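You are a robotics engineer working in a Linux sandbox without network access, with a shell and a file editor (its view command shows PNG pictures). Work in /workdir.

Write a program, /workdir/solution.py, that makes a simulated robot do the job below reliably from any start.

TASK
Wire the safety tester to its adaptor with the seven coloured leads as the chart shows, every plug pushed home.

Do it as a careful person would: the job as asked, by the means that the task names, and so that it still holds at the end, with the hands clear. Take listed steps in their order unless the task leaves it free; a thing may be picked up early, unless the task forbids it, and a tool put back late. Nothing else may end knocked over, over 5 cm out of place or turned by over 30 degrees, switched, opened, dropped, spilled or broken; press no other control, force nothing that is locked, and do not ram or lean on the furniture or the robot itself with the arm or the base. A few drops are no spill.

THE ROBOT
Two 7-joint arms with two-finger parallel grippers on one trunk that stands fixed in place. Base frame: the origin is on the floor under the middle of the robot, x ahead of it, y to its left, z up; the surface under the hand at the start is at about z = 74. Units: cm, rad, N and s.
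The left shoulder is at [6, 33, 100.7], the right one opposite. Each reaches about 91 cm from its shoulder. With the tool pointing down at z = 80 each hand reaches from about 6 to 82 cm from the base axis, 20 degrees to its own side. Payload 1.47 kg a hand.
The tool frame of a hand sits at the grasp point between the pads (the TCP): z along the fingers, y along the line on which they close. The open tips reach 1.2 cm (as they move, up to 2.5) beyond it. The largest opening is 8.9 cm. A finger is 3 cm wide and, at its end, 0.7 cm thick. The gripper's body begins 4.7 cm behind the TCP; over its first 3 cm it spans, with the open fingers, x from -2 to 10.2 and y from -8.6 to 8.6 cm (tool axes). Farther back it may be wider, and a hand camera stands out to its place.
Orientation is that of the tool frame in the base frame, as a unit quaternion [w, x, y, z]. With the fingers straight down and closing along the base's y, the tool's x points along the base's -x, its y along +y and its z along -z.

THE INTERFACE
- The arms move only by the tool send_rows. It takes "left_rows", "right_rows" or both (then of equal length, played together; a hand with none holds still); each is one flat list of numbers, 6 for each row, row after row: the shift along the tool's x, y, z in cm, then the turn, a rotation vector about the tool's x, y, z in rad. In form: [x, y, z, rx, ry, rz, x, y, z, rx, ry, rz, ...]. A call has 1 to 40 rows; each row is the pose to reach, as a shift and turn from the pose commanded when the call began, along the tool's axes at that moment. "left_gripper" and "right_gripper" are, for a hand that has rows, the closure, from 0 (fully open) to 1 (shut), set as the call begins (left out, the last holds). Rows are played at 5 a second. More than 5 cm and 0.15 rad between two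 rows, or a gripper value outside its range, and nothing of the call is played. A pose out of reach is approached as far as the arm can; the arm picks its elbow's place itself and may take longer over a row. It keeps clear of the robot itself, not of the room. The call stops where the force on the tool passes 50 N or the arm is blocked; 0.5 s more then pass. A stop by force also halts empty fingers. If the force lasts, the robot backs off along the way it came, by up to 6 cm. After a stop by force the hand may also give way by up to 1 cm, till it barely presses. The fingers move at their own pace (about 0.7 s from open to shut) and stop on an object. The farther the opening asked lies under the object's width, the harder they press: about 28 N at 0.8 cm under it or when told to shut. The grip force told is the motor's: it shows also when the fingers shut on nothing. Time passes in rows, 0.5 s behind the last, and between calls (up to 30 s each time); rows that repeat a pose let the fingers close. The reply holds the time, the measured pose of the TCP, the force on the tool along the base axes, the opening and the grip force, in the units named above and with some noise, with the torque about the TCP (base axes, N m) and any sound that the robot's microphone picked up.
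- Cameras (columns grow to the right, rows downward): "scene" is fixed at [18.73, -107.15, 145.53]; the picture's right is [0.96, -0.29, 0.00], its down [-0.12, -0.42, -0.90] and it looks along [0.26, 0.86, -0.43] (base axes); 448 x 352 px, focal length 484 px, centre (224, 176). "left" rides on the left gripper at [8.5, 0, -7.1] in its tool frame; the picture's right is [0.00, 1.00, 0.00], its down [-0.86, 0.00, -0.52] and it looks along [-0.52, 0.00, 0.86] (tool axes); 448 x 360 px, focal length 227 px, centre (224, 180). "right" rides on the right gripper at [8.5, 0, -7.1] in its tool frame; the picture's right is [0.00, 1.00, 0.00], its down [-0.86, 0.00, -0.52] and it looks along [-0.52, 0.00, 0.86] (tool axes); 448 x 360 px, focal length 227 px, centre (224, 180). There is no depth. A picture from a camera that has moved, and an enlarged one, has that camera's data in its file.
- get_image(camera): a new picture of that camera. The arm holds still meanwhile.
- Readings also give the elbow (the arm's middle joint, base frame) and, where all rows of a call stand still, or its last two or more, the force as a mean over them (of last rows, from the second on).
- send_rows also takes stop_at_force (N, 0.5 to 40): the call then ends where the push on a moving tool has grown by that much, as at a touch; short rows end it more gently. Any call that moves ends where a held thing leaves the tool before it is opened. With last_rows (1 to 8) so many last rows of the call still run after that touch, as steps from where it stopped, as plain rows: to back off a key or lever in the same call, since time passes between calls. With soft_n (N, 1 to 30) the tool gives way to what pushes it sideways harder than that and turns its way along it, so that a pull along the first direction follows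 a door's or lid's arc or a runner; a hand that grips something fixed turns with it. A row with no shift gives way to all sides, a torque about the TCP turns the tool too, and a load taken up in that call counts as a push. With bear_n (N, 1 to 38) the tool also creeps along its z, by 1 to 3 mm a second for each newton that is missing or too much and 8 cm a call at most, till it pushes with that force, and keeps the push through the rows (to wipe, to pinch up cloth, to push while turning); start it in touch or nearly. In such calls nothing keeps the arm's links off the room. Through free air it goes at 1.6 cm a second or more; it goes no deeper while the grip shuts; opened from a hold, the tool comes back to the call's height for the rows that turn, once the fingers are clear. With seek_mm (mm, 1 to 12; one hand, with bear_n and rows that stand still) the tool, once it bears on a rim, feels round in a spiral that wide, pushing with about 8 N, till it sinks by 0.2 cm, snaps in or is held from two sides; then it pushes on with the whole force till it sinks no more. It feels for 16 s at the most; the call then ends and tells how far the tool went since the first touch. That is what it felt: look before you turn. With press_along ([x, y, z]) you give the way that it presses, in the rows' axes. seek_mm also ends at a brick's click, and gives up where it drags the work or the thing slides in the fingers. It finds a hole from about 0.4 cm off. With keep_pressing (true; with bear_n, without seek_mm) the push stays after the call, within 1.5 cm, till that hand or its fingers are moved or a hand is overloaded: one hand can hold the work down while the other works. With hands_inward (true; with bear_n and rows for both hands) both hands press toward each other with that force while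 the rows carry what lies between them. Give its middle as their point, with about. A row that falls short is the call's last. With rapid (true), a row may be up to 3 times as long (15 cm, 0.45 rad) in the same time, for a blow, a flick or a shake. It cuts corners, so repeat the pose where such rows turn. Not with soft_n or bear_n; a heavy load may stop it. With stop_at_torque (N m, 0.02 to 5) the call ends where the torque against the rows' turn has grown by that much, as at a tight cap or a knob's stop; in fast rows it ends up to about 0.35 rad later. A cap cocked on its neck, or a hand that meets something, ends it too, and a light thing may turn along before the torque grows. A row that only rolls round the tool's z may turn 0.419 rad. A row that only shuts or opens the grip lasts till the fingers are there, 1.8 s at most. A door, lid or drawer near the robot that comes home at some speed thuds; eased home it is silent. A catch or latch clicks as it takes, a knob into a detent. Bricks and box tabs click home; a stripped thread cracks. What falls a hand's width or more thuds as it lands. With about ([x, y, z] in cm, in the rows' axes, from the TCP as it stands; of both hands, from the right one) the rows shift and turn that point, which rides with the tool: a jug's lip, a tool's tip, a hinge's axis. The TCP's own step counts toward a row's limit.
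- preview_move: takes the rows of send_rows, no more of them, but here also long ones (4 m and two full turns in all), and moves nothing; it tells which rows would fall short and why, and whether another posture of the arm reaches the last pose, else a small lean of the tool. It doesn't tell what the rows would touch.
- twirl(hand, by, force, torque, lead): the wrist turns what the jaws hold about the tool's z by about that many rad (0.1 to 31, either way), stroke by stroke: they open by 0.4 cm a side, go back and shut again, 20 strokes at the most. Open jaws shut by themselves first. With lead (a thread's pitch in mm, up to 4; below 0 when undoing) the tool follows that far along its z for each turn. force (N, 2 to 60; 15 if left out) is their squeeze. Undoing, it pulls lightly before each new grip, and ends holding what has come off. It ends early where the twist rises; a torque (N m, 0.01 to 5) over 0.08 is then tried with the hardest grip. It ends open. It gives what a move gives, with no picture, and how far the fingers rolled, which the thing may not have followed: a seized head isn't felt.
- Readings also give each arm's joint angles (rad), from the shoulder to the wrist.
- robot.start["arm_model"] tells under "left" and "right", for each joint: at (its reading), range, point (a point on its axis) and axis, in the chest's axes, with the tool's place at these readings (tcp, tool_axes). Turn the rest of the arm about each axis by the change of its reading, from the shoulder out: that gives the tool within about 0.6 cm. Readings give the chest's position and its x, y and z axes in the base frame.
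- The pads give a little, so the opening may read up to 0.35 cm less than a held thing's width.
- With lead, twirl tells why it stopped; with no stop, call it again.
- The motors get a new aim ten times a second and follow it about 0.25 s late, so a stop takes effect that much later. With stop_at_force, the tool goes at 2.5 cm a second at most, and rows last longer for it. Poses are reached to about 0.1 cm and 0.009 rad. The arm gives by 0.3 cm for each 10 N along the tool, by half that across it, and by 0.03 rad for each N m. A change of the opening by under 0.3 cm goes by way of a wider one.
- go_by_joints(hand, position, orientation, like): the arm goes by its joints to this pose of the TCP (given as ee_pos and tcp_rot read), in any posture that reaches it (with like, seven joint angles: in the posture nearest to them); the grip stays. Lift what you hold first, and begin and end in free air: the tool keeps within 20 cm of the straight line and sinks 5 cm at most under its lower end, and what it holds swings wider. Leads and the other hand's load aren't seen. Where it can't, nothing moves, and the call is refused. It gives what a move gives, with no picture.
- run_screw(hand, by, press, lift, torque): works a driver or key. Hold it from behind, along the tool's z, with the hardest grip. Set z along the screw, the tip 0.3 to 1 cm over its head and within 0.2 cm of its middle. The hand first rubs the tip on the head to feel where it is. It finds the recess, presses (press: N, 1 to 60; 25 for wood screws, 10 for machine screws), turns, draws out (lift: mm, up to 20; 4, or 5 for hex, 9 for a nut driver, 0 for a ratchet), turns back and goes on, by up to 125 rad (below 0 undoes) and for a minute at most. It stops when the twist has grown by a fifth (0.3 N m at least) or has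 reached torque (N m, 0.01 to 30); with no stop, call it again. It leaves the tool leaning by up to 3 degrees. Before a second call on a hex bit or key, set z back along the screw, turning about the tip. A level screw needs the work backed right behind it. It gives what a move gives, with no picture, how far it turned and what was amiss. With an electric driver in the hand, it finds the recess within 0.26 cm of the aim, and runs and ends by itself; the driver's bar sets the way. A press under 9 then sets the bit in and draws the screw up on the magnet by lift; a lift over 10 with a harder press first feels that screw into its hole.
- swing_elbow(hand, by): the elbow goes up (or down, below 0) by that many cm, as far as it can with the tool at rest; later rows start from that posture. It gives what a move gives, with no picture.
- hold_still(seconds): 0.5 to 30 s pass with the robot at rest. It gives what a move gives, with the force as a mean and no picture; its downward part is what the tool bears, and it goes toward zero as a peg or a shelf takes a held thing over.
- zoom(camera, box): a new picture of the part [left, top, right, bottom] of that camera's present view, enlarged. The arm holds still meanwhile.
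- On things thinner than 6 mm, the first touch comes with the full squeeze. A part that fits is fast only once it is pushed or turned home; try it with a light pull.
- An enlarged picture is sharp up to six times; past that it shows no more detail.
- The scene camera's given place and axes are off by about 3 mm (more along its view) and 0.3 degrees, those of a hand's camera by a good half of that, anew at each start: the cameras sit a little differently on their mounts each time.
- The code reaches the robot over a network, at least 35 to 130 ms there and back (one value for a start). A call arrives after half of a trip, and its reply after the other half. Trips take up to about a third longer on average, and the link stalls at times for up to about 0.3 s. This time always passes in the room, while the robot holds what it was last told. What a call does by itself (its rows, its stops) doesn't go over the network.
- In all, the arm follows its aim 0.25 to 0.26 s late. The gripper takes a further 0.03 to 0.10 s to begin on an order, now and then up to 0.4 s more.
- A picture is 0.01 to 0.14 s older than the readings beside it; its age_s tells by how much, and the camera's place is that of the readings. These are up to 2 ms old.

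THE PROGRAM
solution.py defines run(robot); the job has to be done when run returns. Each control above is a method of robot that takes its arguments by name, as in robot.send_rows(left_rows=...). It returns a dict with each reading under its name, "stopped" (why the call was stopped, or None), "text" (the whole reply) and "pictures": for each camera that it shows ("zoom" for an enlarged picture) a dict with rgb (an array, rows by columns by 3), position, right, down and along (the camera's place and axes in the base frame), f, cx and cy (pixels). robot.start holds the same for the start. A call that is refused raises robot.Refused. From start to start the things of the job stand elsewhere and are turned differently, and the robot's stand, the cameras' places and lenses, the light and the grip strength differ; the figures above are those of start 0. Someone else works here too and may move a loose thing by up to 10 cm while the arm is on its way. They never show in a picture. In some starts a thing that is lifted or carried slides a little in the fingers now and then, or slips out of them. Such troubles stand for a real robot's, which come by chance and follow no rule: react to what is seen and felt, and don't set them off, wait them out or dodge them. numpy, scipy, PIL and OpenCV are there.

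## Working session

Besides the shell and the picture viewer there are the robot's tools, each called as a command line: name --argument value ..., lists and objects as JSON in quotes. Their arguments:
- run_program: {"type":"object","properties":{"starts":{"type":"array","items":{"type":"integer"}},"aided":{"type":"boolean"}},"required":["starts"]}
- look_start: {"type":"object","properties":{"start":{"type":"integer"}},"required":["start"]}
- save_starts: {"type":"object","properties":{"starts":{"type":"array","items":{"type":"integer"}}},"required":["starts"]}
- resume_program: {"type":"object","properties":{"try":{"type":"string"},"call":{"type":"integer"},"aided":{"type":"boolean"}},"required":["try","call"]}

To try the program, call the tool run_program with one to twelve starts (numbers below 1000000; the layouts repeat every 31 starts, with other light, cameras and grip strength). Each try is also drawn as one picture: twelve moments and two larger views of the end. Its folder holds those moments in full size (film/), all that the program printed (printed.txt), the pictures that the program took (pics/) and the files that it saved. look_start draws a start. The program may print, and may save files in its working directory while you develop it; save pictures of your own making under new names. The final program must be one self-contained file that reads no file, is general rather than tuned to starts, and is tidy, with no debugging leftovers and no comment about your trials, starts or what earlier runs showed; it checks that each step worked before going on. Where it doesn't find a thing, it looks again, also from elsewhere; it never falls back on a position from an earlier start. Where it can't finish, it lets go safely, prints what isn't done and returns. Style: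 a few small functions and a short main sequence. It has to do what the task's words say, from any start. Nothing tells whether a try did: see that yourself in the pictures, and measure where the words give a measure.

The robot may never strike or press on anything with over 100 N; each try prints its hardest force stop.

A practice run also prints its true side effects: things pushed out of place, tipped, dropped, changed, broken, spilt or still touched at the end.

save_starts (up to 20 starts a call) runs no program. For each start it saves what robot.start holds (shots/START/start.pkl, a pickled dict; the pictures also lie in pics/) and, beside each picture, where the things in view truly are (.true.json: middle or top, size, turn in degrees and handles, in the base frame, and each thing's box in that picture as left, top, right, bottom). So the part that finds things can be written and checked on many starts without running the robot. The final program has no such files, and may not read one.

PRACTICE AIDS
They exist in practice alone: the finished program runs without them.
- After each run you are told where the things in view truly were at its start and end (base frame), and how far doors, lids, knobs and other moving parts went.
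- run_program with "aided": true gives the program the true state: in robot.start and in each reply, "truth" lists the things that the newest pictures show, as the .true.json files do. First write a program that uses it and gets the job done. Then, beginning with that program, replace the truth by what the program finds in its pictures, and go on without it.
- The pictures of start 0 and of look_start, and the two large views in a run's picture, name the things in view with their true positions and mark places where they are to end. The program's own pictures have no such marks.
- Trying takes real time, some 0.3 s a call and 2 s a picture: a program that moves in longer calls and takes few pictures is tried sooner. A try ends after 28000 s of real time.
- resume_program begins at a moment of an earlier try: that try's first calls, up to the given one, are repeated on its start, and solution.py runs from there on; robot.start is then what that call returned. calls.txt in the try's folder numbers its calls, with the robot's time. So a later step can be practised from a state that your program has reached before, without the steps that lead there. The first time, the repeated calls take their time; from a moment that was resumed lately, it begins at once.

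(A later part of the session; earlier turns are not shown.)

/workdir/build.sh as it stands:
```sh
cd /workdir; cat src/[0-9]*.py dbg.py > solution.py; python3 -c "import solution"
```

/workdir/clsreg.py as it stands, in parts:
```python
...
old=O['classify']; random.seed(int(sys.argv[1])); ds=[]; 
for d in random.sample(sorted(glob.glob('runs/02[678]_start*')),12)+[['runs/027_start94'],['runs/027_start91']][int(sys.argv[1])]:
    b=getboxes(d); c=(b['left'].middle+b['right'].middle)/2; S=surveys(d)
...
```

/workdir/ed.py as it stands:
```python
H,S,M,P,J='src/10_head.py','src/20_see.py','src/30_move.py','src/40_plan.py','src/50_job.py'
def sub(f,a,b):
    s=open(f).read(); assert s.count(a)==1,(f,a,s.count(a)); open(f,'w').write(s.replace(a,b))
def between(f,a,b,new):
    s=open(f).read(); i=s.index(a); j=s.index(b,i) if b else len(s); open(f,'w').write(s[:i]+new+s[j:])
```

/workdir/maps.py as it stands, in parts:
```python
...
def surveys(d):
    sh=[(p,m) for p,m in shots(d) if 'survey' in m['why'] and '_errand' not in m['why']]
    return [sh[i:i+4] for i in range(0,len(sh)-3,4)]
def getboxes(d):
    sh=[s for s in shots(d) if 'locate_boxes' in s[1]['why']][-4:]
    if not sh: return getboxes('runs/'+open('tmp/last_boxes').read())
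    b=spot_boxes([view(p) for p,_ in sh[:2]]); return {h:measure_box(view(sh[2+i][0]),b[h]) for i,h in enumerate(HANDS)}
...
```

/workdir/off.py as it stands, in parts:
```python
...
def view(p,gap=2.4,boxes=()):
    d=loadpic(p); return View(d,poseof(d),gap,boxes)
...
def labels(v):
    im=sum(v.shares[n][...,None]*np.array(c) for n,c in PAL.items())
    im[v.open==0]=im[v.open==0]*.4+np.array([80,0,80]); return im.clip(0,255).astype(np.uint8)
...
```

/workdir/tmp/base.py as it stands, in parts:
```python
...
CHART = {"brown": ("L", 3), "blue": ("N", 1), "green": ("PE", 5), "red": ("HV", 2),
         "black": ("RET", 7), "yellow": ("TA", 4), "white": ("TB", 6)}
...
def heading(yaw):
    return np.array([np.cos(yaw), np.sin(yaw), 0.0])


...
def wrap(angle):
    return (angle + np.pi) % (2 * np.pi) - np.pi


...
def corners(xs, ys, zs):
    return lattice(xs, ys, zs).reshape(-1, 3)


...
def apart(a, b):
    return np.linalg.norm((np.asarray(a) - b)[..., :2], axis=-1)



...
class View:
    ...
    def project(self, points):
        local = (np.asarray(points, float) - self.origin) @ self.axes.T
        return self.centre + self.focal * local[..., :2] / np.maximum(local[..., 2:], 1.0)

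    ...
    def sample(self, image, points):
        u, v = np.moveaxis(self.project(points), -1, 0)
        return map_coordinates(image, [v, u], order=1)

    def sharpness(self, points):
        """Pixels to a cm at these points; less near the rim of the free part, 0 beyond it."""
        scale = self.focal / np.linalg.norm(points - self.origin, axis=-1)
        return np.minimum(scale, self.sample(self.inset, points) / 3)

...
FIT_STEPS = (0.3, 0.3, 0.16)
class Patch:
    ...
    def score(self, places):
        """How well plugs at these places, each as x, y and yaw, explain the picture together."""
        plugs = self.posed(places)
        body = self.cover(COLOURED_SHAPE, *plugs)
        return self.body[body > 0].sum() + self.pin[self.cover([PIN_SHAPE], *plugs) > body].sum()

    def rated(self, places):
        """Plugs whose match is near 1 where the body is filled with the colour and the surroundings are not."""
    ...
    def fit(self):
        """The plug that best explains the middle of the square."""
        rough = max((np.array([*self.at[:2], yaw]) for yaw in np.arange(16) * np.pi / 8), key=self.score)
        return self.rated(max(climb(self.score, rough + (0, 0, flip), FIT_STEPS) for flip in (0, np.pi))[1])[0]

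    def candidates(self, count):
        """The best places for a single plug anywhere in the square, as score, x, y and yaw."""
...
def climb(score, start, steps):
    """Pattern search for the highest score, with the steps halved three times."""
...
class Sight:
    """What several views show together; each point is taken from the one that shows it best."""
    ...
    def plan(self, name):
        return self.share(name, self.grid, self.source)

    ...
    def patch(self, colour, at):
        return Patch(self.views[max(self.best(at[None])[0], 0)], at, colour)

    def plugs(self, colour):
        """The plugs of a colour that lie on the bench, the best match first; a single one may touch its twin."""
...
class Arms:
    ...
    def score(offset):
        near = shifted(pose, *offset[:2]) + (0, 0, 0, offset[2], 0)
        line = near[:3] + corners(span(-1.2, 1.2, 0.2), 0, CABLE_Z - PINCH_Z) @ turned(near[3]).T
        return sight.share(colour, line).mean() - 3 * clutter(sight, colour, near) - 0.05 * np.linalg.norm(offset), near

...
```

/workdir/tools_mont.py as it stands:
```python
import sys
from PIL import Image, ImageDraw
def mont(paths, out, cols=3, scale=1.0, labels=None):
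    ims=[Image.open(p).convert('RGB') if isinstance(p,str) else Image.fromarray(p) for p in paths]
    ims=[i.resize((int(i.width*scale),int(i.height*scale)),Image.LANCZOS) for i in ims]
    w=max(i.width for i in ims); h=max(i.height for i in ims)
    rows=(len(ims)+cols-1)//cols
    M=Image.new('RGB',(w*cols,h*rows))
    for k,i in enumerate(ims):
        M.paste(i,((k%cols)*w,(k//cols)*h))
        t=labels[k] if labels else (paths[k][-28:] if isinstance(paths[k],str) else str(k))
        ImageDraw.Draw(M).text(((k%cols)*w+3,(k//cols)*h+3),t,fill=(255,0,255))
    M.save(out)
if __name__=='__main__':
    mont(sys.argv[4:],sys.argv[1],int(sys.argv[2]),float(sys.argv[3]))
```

View /workdir/tmp/a.png

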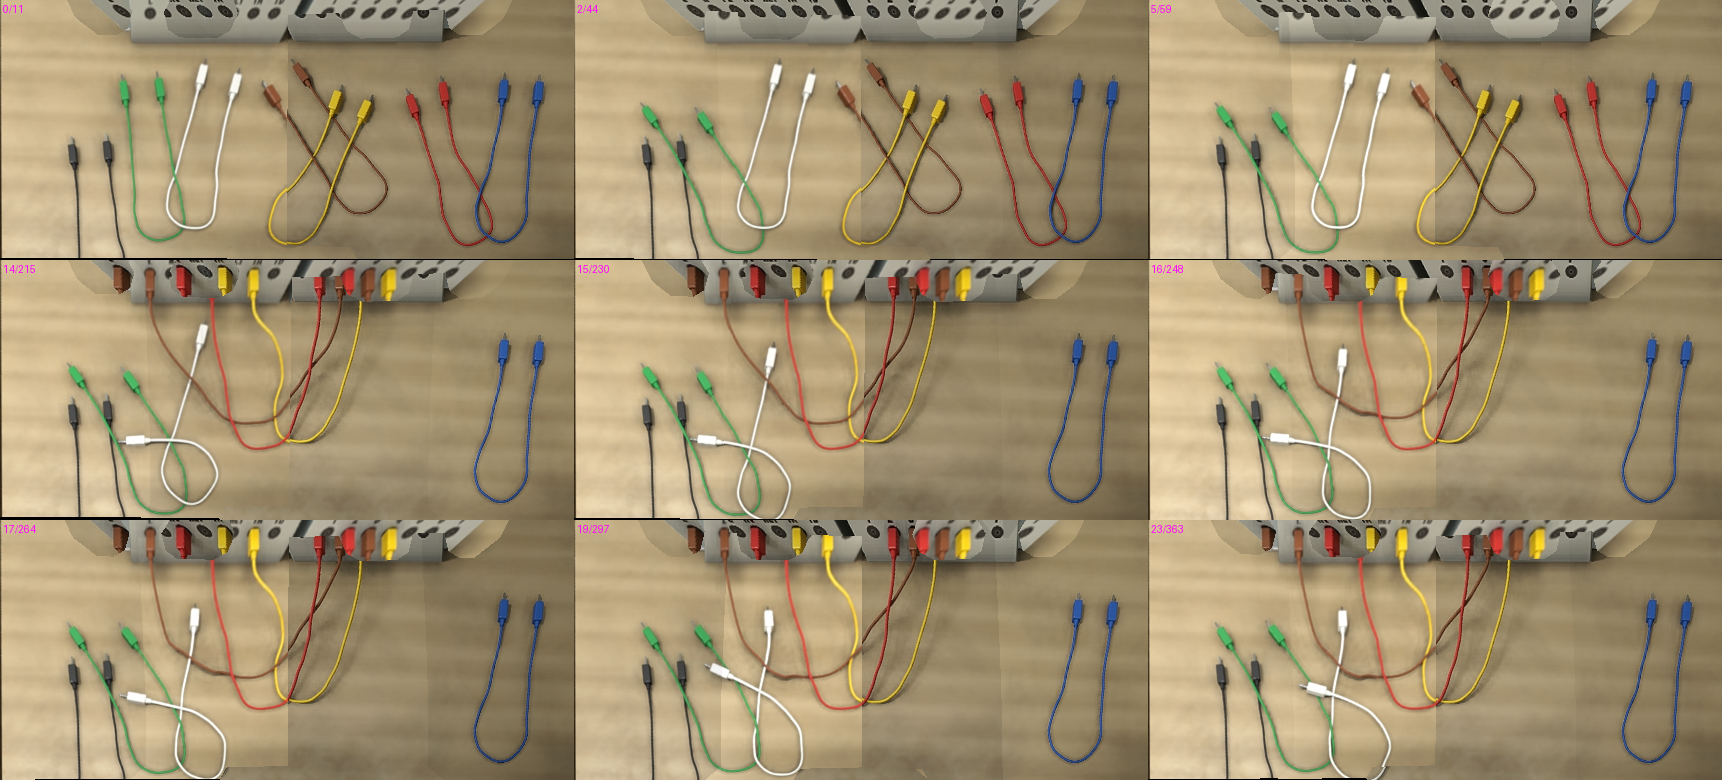

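```bash
cd /workdir && python3 - <<'EOF'
import glob,re
tot=0
for d in sorted(glob.glob('runs/02[25678]_start*')):
    prev=[]; k=0
    for l in open(d+'/log.txt'):
        if l.startswith('   # loose'):
            cur=[(c,float(x),float(y),float(a),float(m)) for c,x,y,a,m in re.findall(r'(\w+)\((-?\d+),(-?\d+) (-?[\d.]+) m([\d.]+)\)',l)]
            tot+=len(cur)
            for p in cur:
                if k==0 and abs(p[3])>1.5: print(d,k,'first',p)
                for q in prev:
                    if p[0]==q[0] and abs(p[1]-q[1])<=1 and abs(p[2]-q[2])<=1 and abs((p[3]-q[3]+3.14)%6.28-3.14)>2.3: print(d,k,q,'->',p)
            prev=cur; k+=1
print(tot)
EOF
python3 - <<'EOF'
from maps import *
d='runs/028_start114'; b=getboxes(d); c=(b['left'].middle+b['right'].middle)/2; S=surveys(d); ims=[]
for k in (0,2,14):
    s=Sight([view(p,2.4,b.values()) for p,_ in S[k]],(c[0]-46,c[1]-60),(c[0]+16,c[1]+56))
    p=min(s.plugs('white'),key=lambda p:apart(p.at,(54,8,0))); pa=s.patch('white',p.at); print(p.at,p.yaw,p.match)
    for yaw in (-.2,2.94): print(climb(pa.score,(*p.at[:2],yaw),FIT_STEPS))
    v=pa.view; ims+=[cv2.resize(np.stack([v.sample(v.rgb[...,i],pa.grid) for i in range(3)],-1).astype(np.uint8),None,fx=2,fy=2)]
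    ims+=[cv2.resize(np.repeat(((x+1)*127).clip(0,255).astype(np.uint8)[...,None],3,-1),None,fx=2,fy=2) for x in (pa.body,)]
mont(ims,'tmp/a.png',6,.8,['']*6)
EOF
```

```text
runs/022_start26 0 first ('blu', 65.0, -44.0, 2.4, 0.6)
runs/022_start26 4 ('blu', 65.0, -44.0, -0.7, 0.4) -> ('blu', 65.0, -44.0, 2.4, 0.6)
runs/022_start26 5 ('blu', 65.0, -44.0, 2.4, 0.6) -> ('blu', 65.0, -44.0, -0.7, 0.5)
runs/026_start63 12 ('bla', 53.0, 23.0, 0.6, 0.9) -> ('bla', 53.0, 23.0, -2.6, 0.8)
runs/026_start63 14 ('bla', 53.0, 23.0, -2.6, 0.8) -> ('bla', 53.0, 23.0, 0.6, 0.8)
runs/026_start63 17 ('bla', 53.0, 23.0, 0.6, 0.8) -> ('bla', 53.0, 23.0, -2.6, 0.8)
runs/026_start63 18 ('bla', 53.0, 23.0, -2.6, 0.8) -> ('bla', 53.0, 23.0, 0.6, 0.8)
runs/026_start66 6 ('yel', 56.0, -5.0, -0.1, 0.8) -> ('yel', 55.0, -6.0, -3.1, 0.8)
runs/026_start66 7 ('yel', 55.0, -6.0, -3.1, 0.8) -> ('yel', 56.0, -5.0, -0.1, 0.7)
runs/027_start92 55 ('red', 59.0, -1.0, 0.1, 0.6) -> ('red', 59.0, -2.0, 2.9, 0.6)
runs/028_start105 13 ('yel', 43.0, -23.0, -1.7, 0.7) -> ('yel', 43.0, -23.0, 1.5, 0.6)
runs/028_start105 16 ('yel', 43.0, -23.0, 1.5, 0.6) -> ('yel', 43.0, -23.0, -1.7, 0.7)
runs/028_start107 28 ('bla', 60.0, 30.0, -0.2, 0.6) -> ('bla', 60.0, 31.0, -2.8, 0.6)
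runs/028_start107 29 ('bla', 60.0, 31.0, -2.8, 0.6) -> ('bla', 60.0, 30.0, -0.3, 0.6)
runs/028_start114 0 first ('whi', 54.0, 8.0, -2.9, 0.6)
15725
[54.38  8.11 74.6 ] -2.9488935718910687 0.60042745
(np.float32(836.20447), (np.float64(54.26867553087234), np.float64(7.926037851140792), np.float64(-0.24000000000000002)))
(np.float32(572.6994), (np.float64(53.85617553087235), np.float64(7.926037851140793), np.float64(2.98)))
[54.38  8.11 74.6 ] -2.9488935718910687 0.5948949
(np.float32(823.4345), (np.float64(54.193675530872355), np.float64(7.963537851140792), np.float64(-0.24000000000000002)))
(np.float32(564.37067), (np.float64(53.85617553087235), np.float64(7.926037851140793), np.float64(2.98)))
[54.22  7.92 74.6 ] -0.252699081698724 0.8377755
(np.float32(883.2871), (np.float64(54.29867553087234), np.float64(7.921037851140793), np.float64(-0.24000000000000002)))
(np.float32(617.2652), (np.float64(53.923675530872345), np.float64(7.921037851140793), np.float64(2.98)))
```

View /workdir/tmp/a.png

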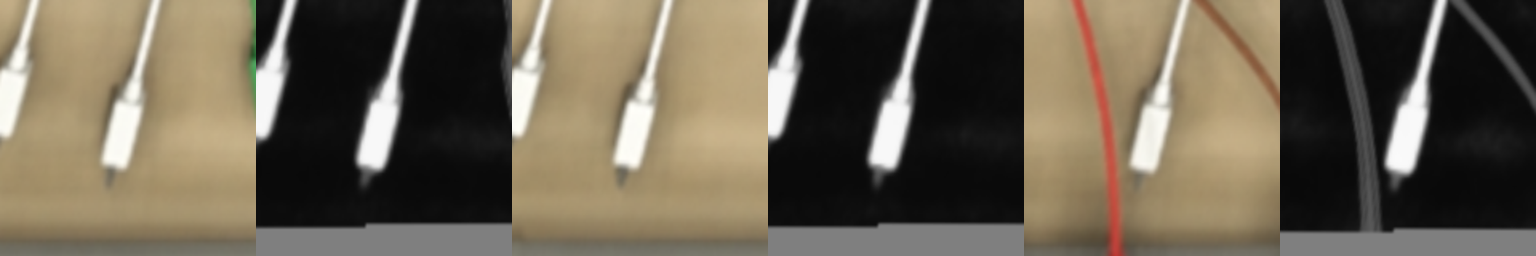

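```bash
cd /workdir && cat > fitdbg.py <<'EOF'
from maps import *
for d,k,col,at in (('028_start114',0,'white',(54,8)),('022_start26',0,'blue',(65,-44)),('026_start63',12,'black',(53,23)),('026_start66',6,'yellow',(55,-6)),('028_start105',13,'yellow',(43,-23)),('027_start92',55,'red',(59,-2))):
    d='runs/'+d; b=getboxes(d); c=(b['left'].middle+b['right'].middle)/2; S=surveys(d)
    s=Sight([view(p,2.4,b.values()) for p,_ in S[k]],(c[0]-46,c[1]-60),(c[0]+16,c[1]+56))
    tint = cv2.GaussianBlur(s.plan(col) * s.bench, (0, 0), 2.4)
    seeds = np.argwhere((tint == maximum_filter(tint, 9)) & (tint > 0.45))
    for sd in map(tuple,seeds):
        if apart(s.grid[sd],(*at,0))<3:
            pa=s.patch(col,s.grid[sd]); t=time.time(); p=pa.fit(); t1=time.time(); cs=pa.candidates(400); t2=time.time()
            cs=cs[apart(cs[:,1:],np.array([*pa.at[:2],0]))<1.6]; v,q=climb(pa.score,cs[-1,1:],FIT_STEPS)
            print(d,'seed',s.grid[sd][:2],'fit',p.at[:2],'%.2f m%.2f s%.0f'%(p.yaw,p.match,pa.score([*p.at[:2],p.yaw])),'global',np.array(q),'s%.0f m%.2f'%(v,pa.rated(q)[0].match),'t %.3f %.3f'%(t1-t,t2-t1))
EOF
python3 fitdbg.py
```

```text
runs/028_start114 seed [55.27  7.85] fit [54.49  7.77] -0.24 m0.28 s450 global [54.54  7.77 -0.24] s447 m0.28 t 0.027 0.498
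runs/022_start26 seed [ 64.82 -43.19] fit [ 65.27 -43.79] -0.69 m0.58 s823 global [ 65.37 -43.87  -0.67] s838 m0.59 t 0.057 0.523
runs/026_start63 seed [53.5  23.61] fit [53.2  23.46] -2.56 m0.81 s680 global [53.32 23.47  0.55] s738 m0.84 t 0.043 0.576
runs/026_start66 seed [55.95 -5.61] fit [55.54 -5.39] -0.08 m0.72 s948 global [55.56 -5.39 -0.1 ] s951 m0.72 t 0.027 0.292
runs/028_start105 seed [ 42.97 -23.39] fit [ 42.78 -23.17] 1.50 m0.58 s983 global [ 43.32 -23.15  -1.69] s1152 m0.72 t 0.023 0.252
runs/027_start92 seed [58.66 -1.4 ] fit [58.77 -1.62] 0.08 m0.47 s664 global [58.82 -1.75  0.02] s681 m0.49 t 0.025 0.234
```

```bash
cd /workdir && python3 - <<'EOF'
from maps import *
d='runs/028_start114'; b=getboxes(d); c=(b['left'].middle+b['right'].middle)/2; S=surveys(d); ims=[]
s=Sight([view(p,2.4,b.values()) for p,_ in S[0]],(c[0]-46,c[1]-60),(c[0]+16,c[1]+56))
for at in ((55.27,7.85,74.6),(54.3,7.9,74.6)):
    at=np.array(at); print([float(v.sharpness(at[None])[0]) for v in s.views],[float(v.sample(v.inset,at[None])[0]) for v in s.views])
for v in s.views[:2]+s.views[3:]:
    im=labels(v); u=v.project(np.array((55.27,7.85,74.6))); cv2.circle(im,u.astype(int),4,(255,0,255),1); ims.append(im)
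mont(ims,'tmp/a.png',3,1,['']*3)
EOF
```

```text
[6.657476425170898, 0.0, 0.0, 6.782756328582764] [19.972429275512695, 0.0, 0.0, 20.348268508911133]
[8.503072266156973, 0.0, 0.0, 7.224206960715095] [26.08588981628418, 0.0, 0.0, 26.462663650512695]
```

View /workdir/tmp/a.png

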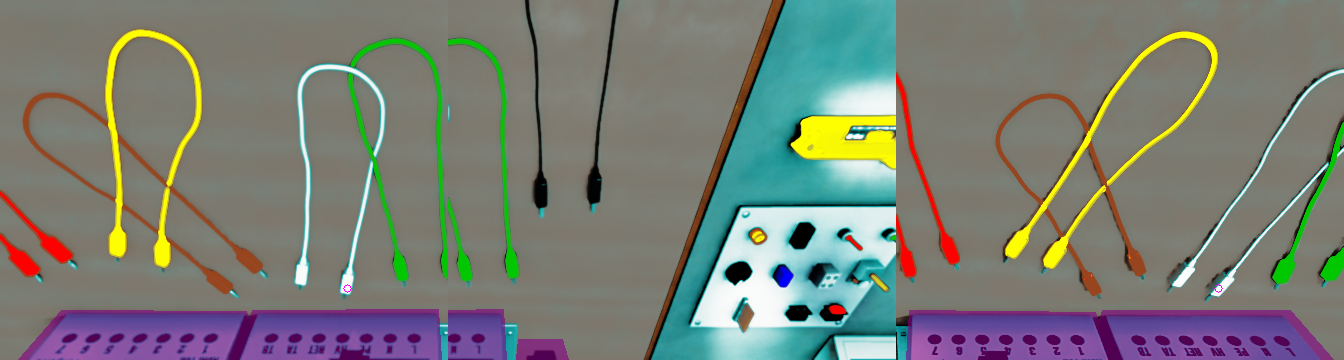

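```bash
cd /workdir && cat > tmp/e3.py <<'EOF'
from ed import *
sub(S,"return np.minimum(scale, self.sample(self.inset, points) / 3)","return scale * np.minimum(self.sample(self.inset, points) / 30, 1)")
EOF
PYTHONPATH=. python3 tmp/e3.py; cat > fitcmp.py <<'EOF'
from maps import *
import random,sys
random.seed(int(sys.argv[1]))
def A(pa):
    rough = max((np.array([*pa.at[:2], yaw]) for yaw in np.arange(16) * np.pi / 8), key=pa.score)
    return max(climb(pa.score, rough + (0, 0, flip), FIT_STEPS) for flip in (0, np.pi))
def B(pa):
    rough = max((np.array([*pa.at[:2], yaw]) for yaw in np.arange(16) * np.pi / 8), key=pa.score)
    first=climb(pa.score, rough, FIT_STEPS)
    return max(first, climb(pa.score, np.add(first[1],(0,0,np.pi)), FIT_STEPS))
def C(pa):
    rough = sorted((np.array([*pa.at[:2], yaw]) for yaw in np.arange(16) * np.pi / 8), key=pa.score)[-1]
    return max(climb(pa.score, rough + s*heading(rough[2])+(0, 0, flip), FIT_STEPS) for flip in (0, np.pi) for s in (-.5,.5))
def D(pa):
    tries = sorted(corners((-.6,0,.6),(-.6,0,.6),np.arange(16)*np.pi/8)+(*pa.at[:2],0), key=pa.score)
    return max(climb(pa.score, tries[-1] + (0, 0, flip), FIT_STEPS) for flip in (0, np.pi))
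def E(pa):
    tries = sorted(corners((-.6,0,.6),(-.6,0,.6),np.arange(16)*np.pi/8)+(*pa.at[:2],0), key=pa.score)
    return max(climb(pa.score, t, FIT_STEPS) for t in tries[-3:])
R={f.__name__:[] for f in (A,B,C,D,E)}; T=dict.fromkeys(R,0.)
cases=[('runs/026_start63',12),('runs/026_start63',17),('runs/028_start105',13),('runs/028_start105',15),('runs/022_start26',0),('runs/022_start26',4),('runs/028_start114',0),('runs/028_start107',28)][int(sys.argv[1])::2]
cases+=[(d,random.randrange(3,22)) for d in random.choices(sorted(glob.glob('runs/02[678]_start*')),k=40)]
for d,k in cases:
    b=getboxes(d); c=(b['left'].middle+b['right'].middle)/2; S=surveys(d)
    s=Sight([view(p,2.4,b.values()) for p,_ in S[k]],(c[0]-46,c[1]-60),(c[0]+16,c[1]+56))
    for col in CHART:
        tint = cv2.GaussianBlur(s.plan(col) * s.bench, (0, 0), 2.4)
        for sd in map(tuple,np.argwhere((tint == maximum_filter(tint, 9)) & (tint > 0.55))):
            pa=s.patch(col,s.grid[sd]); res={}
            for f in (A,B,C,D,E): t=time.time(); res[f.__name__]=f(pa); T[f.__name__]+=time.time()-t
            best=max(res.values())
            if pa.rated(best[1])[0].match>.4:
                for n,r in res.items(): R[n].append((r[0]<.96*best[0],abs(wrap(r[1][2]-best[1][2]))>.5))
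for n in R: print(n,len(R[n]),np.sum(R[n],0),'t %.1f'%T[n])
EOF
(python3 fitcmp.py 0 & python3 fitcmp.py 1; wait)
```

```text
A 385 [9 5] t 9.5
B 385 [7 5] t 9.5
C 385 [1 1] t 19.2
D 385 [6 3] t 19.8
E 385 [5 4] t 24.1
A 445 [5 7] t 11.1
B 445 [5 5] t 11.0
C 445 [2 2] t 21.8
D 445 [6 7] t 22.3
E 445 [6 7] t 27.0
```

```bash
cd /workdir && cat > tmp/e4.py <<'EOF'
from ed import *
sub(S,'''        return self.rated(max(climb(self.score, rough + (0, 0, flip), FIT_STEPS) for flip in (0, np.pi))[1])[0]
''','''        starts = [rough + shift * heading(rough[2]) + (0, 0, flip) for shift in (-0.5, 0.5) for flip in (0, np.pi)]
        return self.rated(max(climb(self.score, start, FIT_STEPS) for start in starts)[1])[0]
''')
EOF
PYTHONPATH=. python3 tmp/e4.py; sh build.sh; python3 fake.py runs/014_start13 1.2 6 | tail -5 | cut -c1-200; for r in 027_start92:110 027_start101:185 028_start110:16 026_start90:16; do d=${r%:*}; n=${r#*:}; grep -E "^0*($((n+1))|$((n+2))|$((n+3))) " runs/$d/log.txt | cut -c1-230 | sed 's/.*send n//'; done; python3 at.py 027 92:110 101:185; cp tmp/a.png tmp/b.png; python3 at.py 028 110:16,27,38
```

```text
Not plugged in: brown at the tester, brown at the adaptor, blue at the tester, blue at the adaptor, green at the tester, green at the adaptor, red at the tester, red at the adaptor, black at the teste
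3  r [54.66, -20.7, 79.49] y0.10 F[0.5, -0.3, 0.0] g2.41 j [ 0.4  2.1 -3.1] 
1  r [54.36, -20.63, 79.35] y0.10 F[-0.1, 0.0, 0.5] g2.41 j [ 0.4  2.1 -3.1] 
1 {'stop_at_force': 5} r [54.53, -20.78, 77.61] y0.10 F[-0.5, 0.2, 0.5] g2.41 j [ 0.4  2.1 -3.1] ["stopped in row 1 (right hand): the force on the tool changed by
3  l [51.64, -16.68, 79.23] y-0.67 F[0.5, 1.1, -1.0] g2.42 j [ 0.7  1.2 -2.9] 
1  l [51.67, -16.22, 79.44] y-0.67 F[1.0, -0.4, 0.7] g2.42 j [ 0.6  1.2 -2.9] 
1 {'stop_at_force': 5} l [51.83, -16.09, 77.62] y-0.67 F[0.2, -1.2, 1.6] g2.42 j [ 0.6  1.2 -2.9] ["stopped in row 1 (left hand): the force on the tool changed by
3  l [63.91, 16.59, 79.51] y-0.12 F[-0.6, -0.2, -0.9] g2.35 j [ 0.2  1.7 -2.9] 
1 {'stop_at_force': 5} l [63.91, 16.57, 77.56] y-0.12 F[0.6, -0.1, -0.4] g2.35 j [ 0.2  1.7 -2.9] ["stopped in row 1 (left hand): the force on the tool changed by a
1  l [63.94, 16.58, 77.58] y-0.12 F[-0.9, -0.8, 0.0] g2.35 j [ 0.2  1.6 -2.9] 
3  l [56.52, 18.04, 79.44] y-0.14 F[-0.8, 0.0, 0.1] g2.35 j [ 0.3  2.  -3. ] 
1 {'stop_at_force': 5} l [56.5, 18.01, 77.68] y-0.14 F[-0.3, -0.4, 0.3] g2.35 j [ 0.3  2.  -3. ] ["stopped in row 1 (left hand): the force on the tool changed by as mu
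1  l [56.52, 18.04, 77.67] y-0.14 F[-1.0, -1.7, 1.9] g2.43 j [ 0.3  2.  -3. ] 
```

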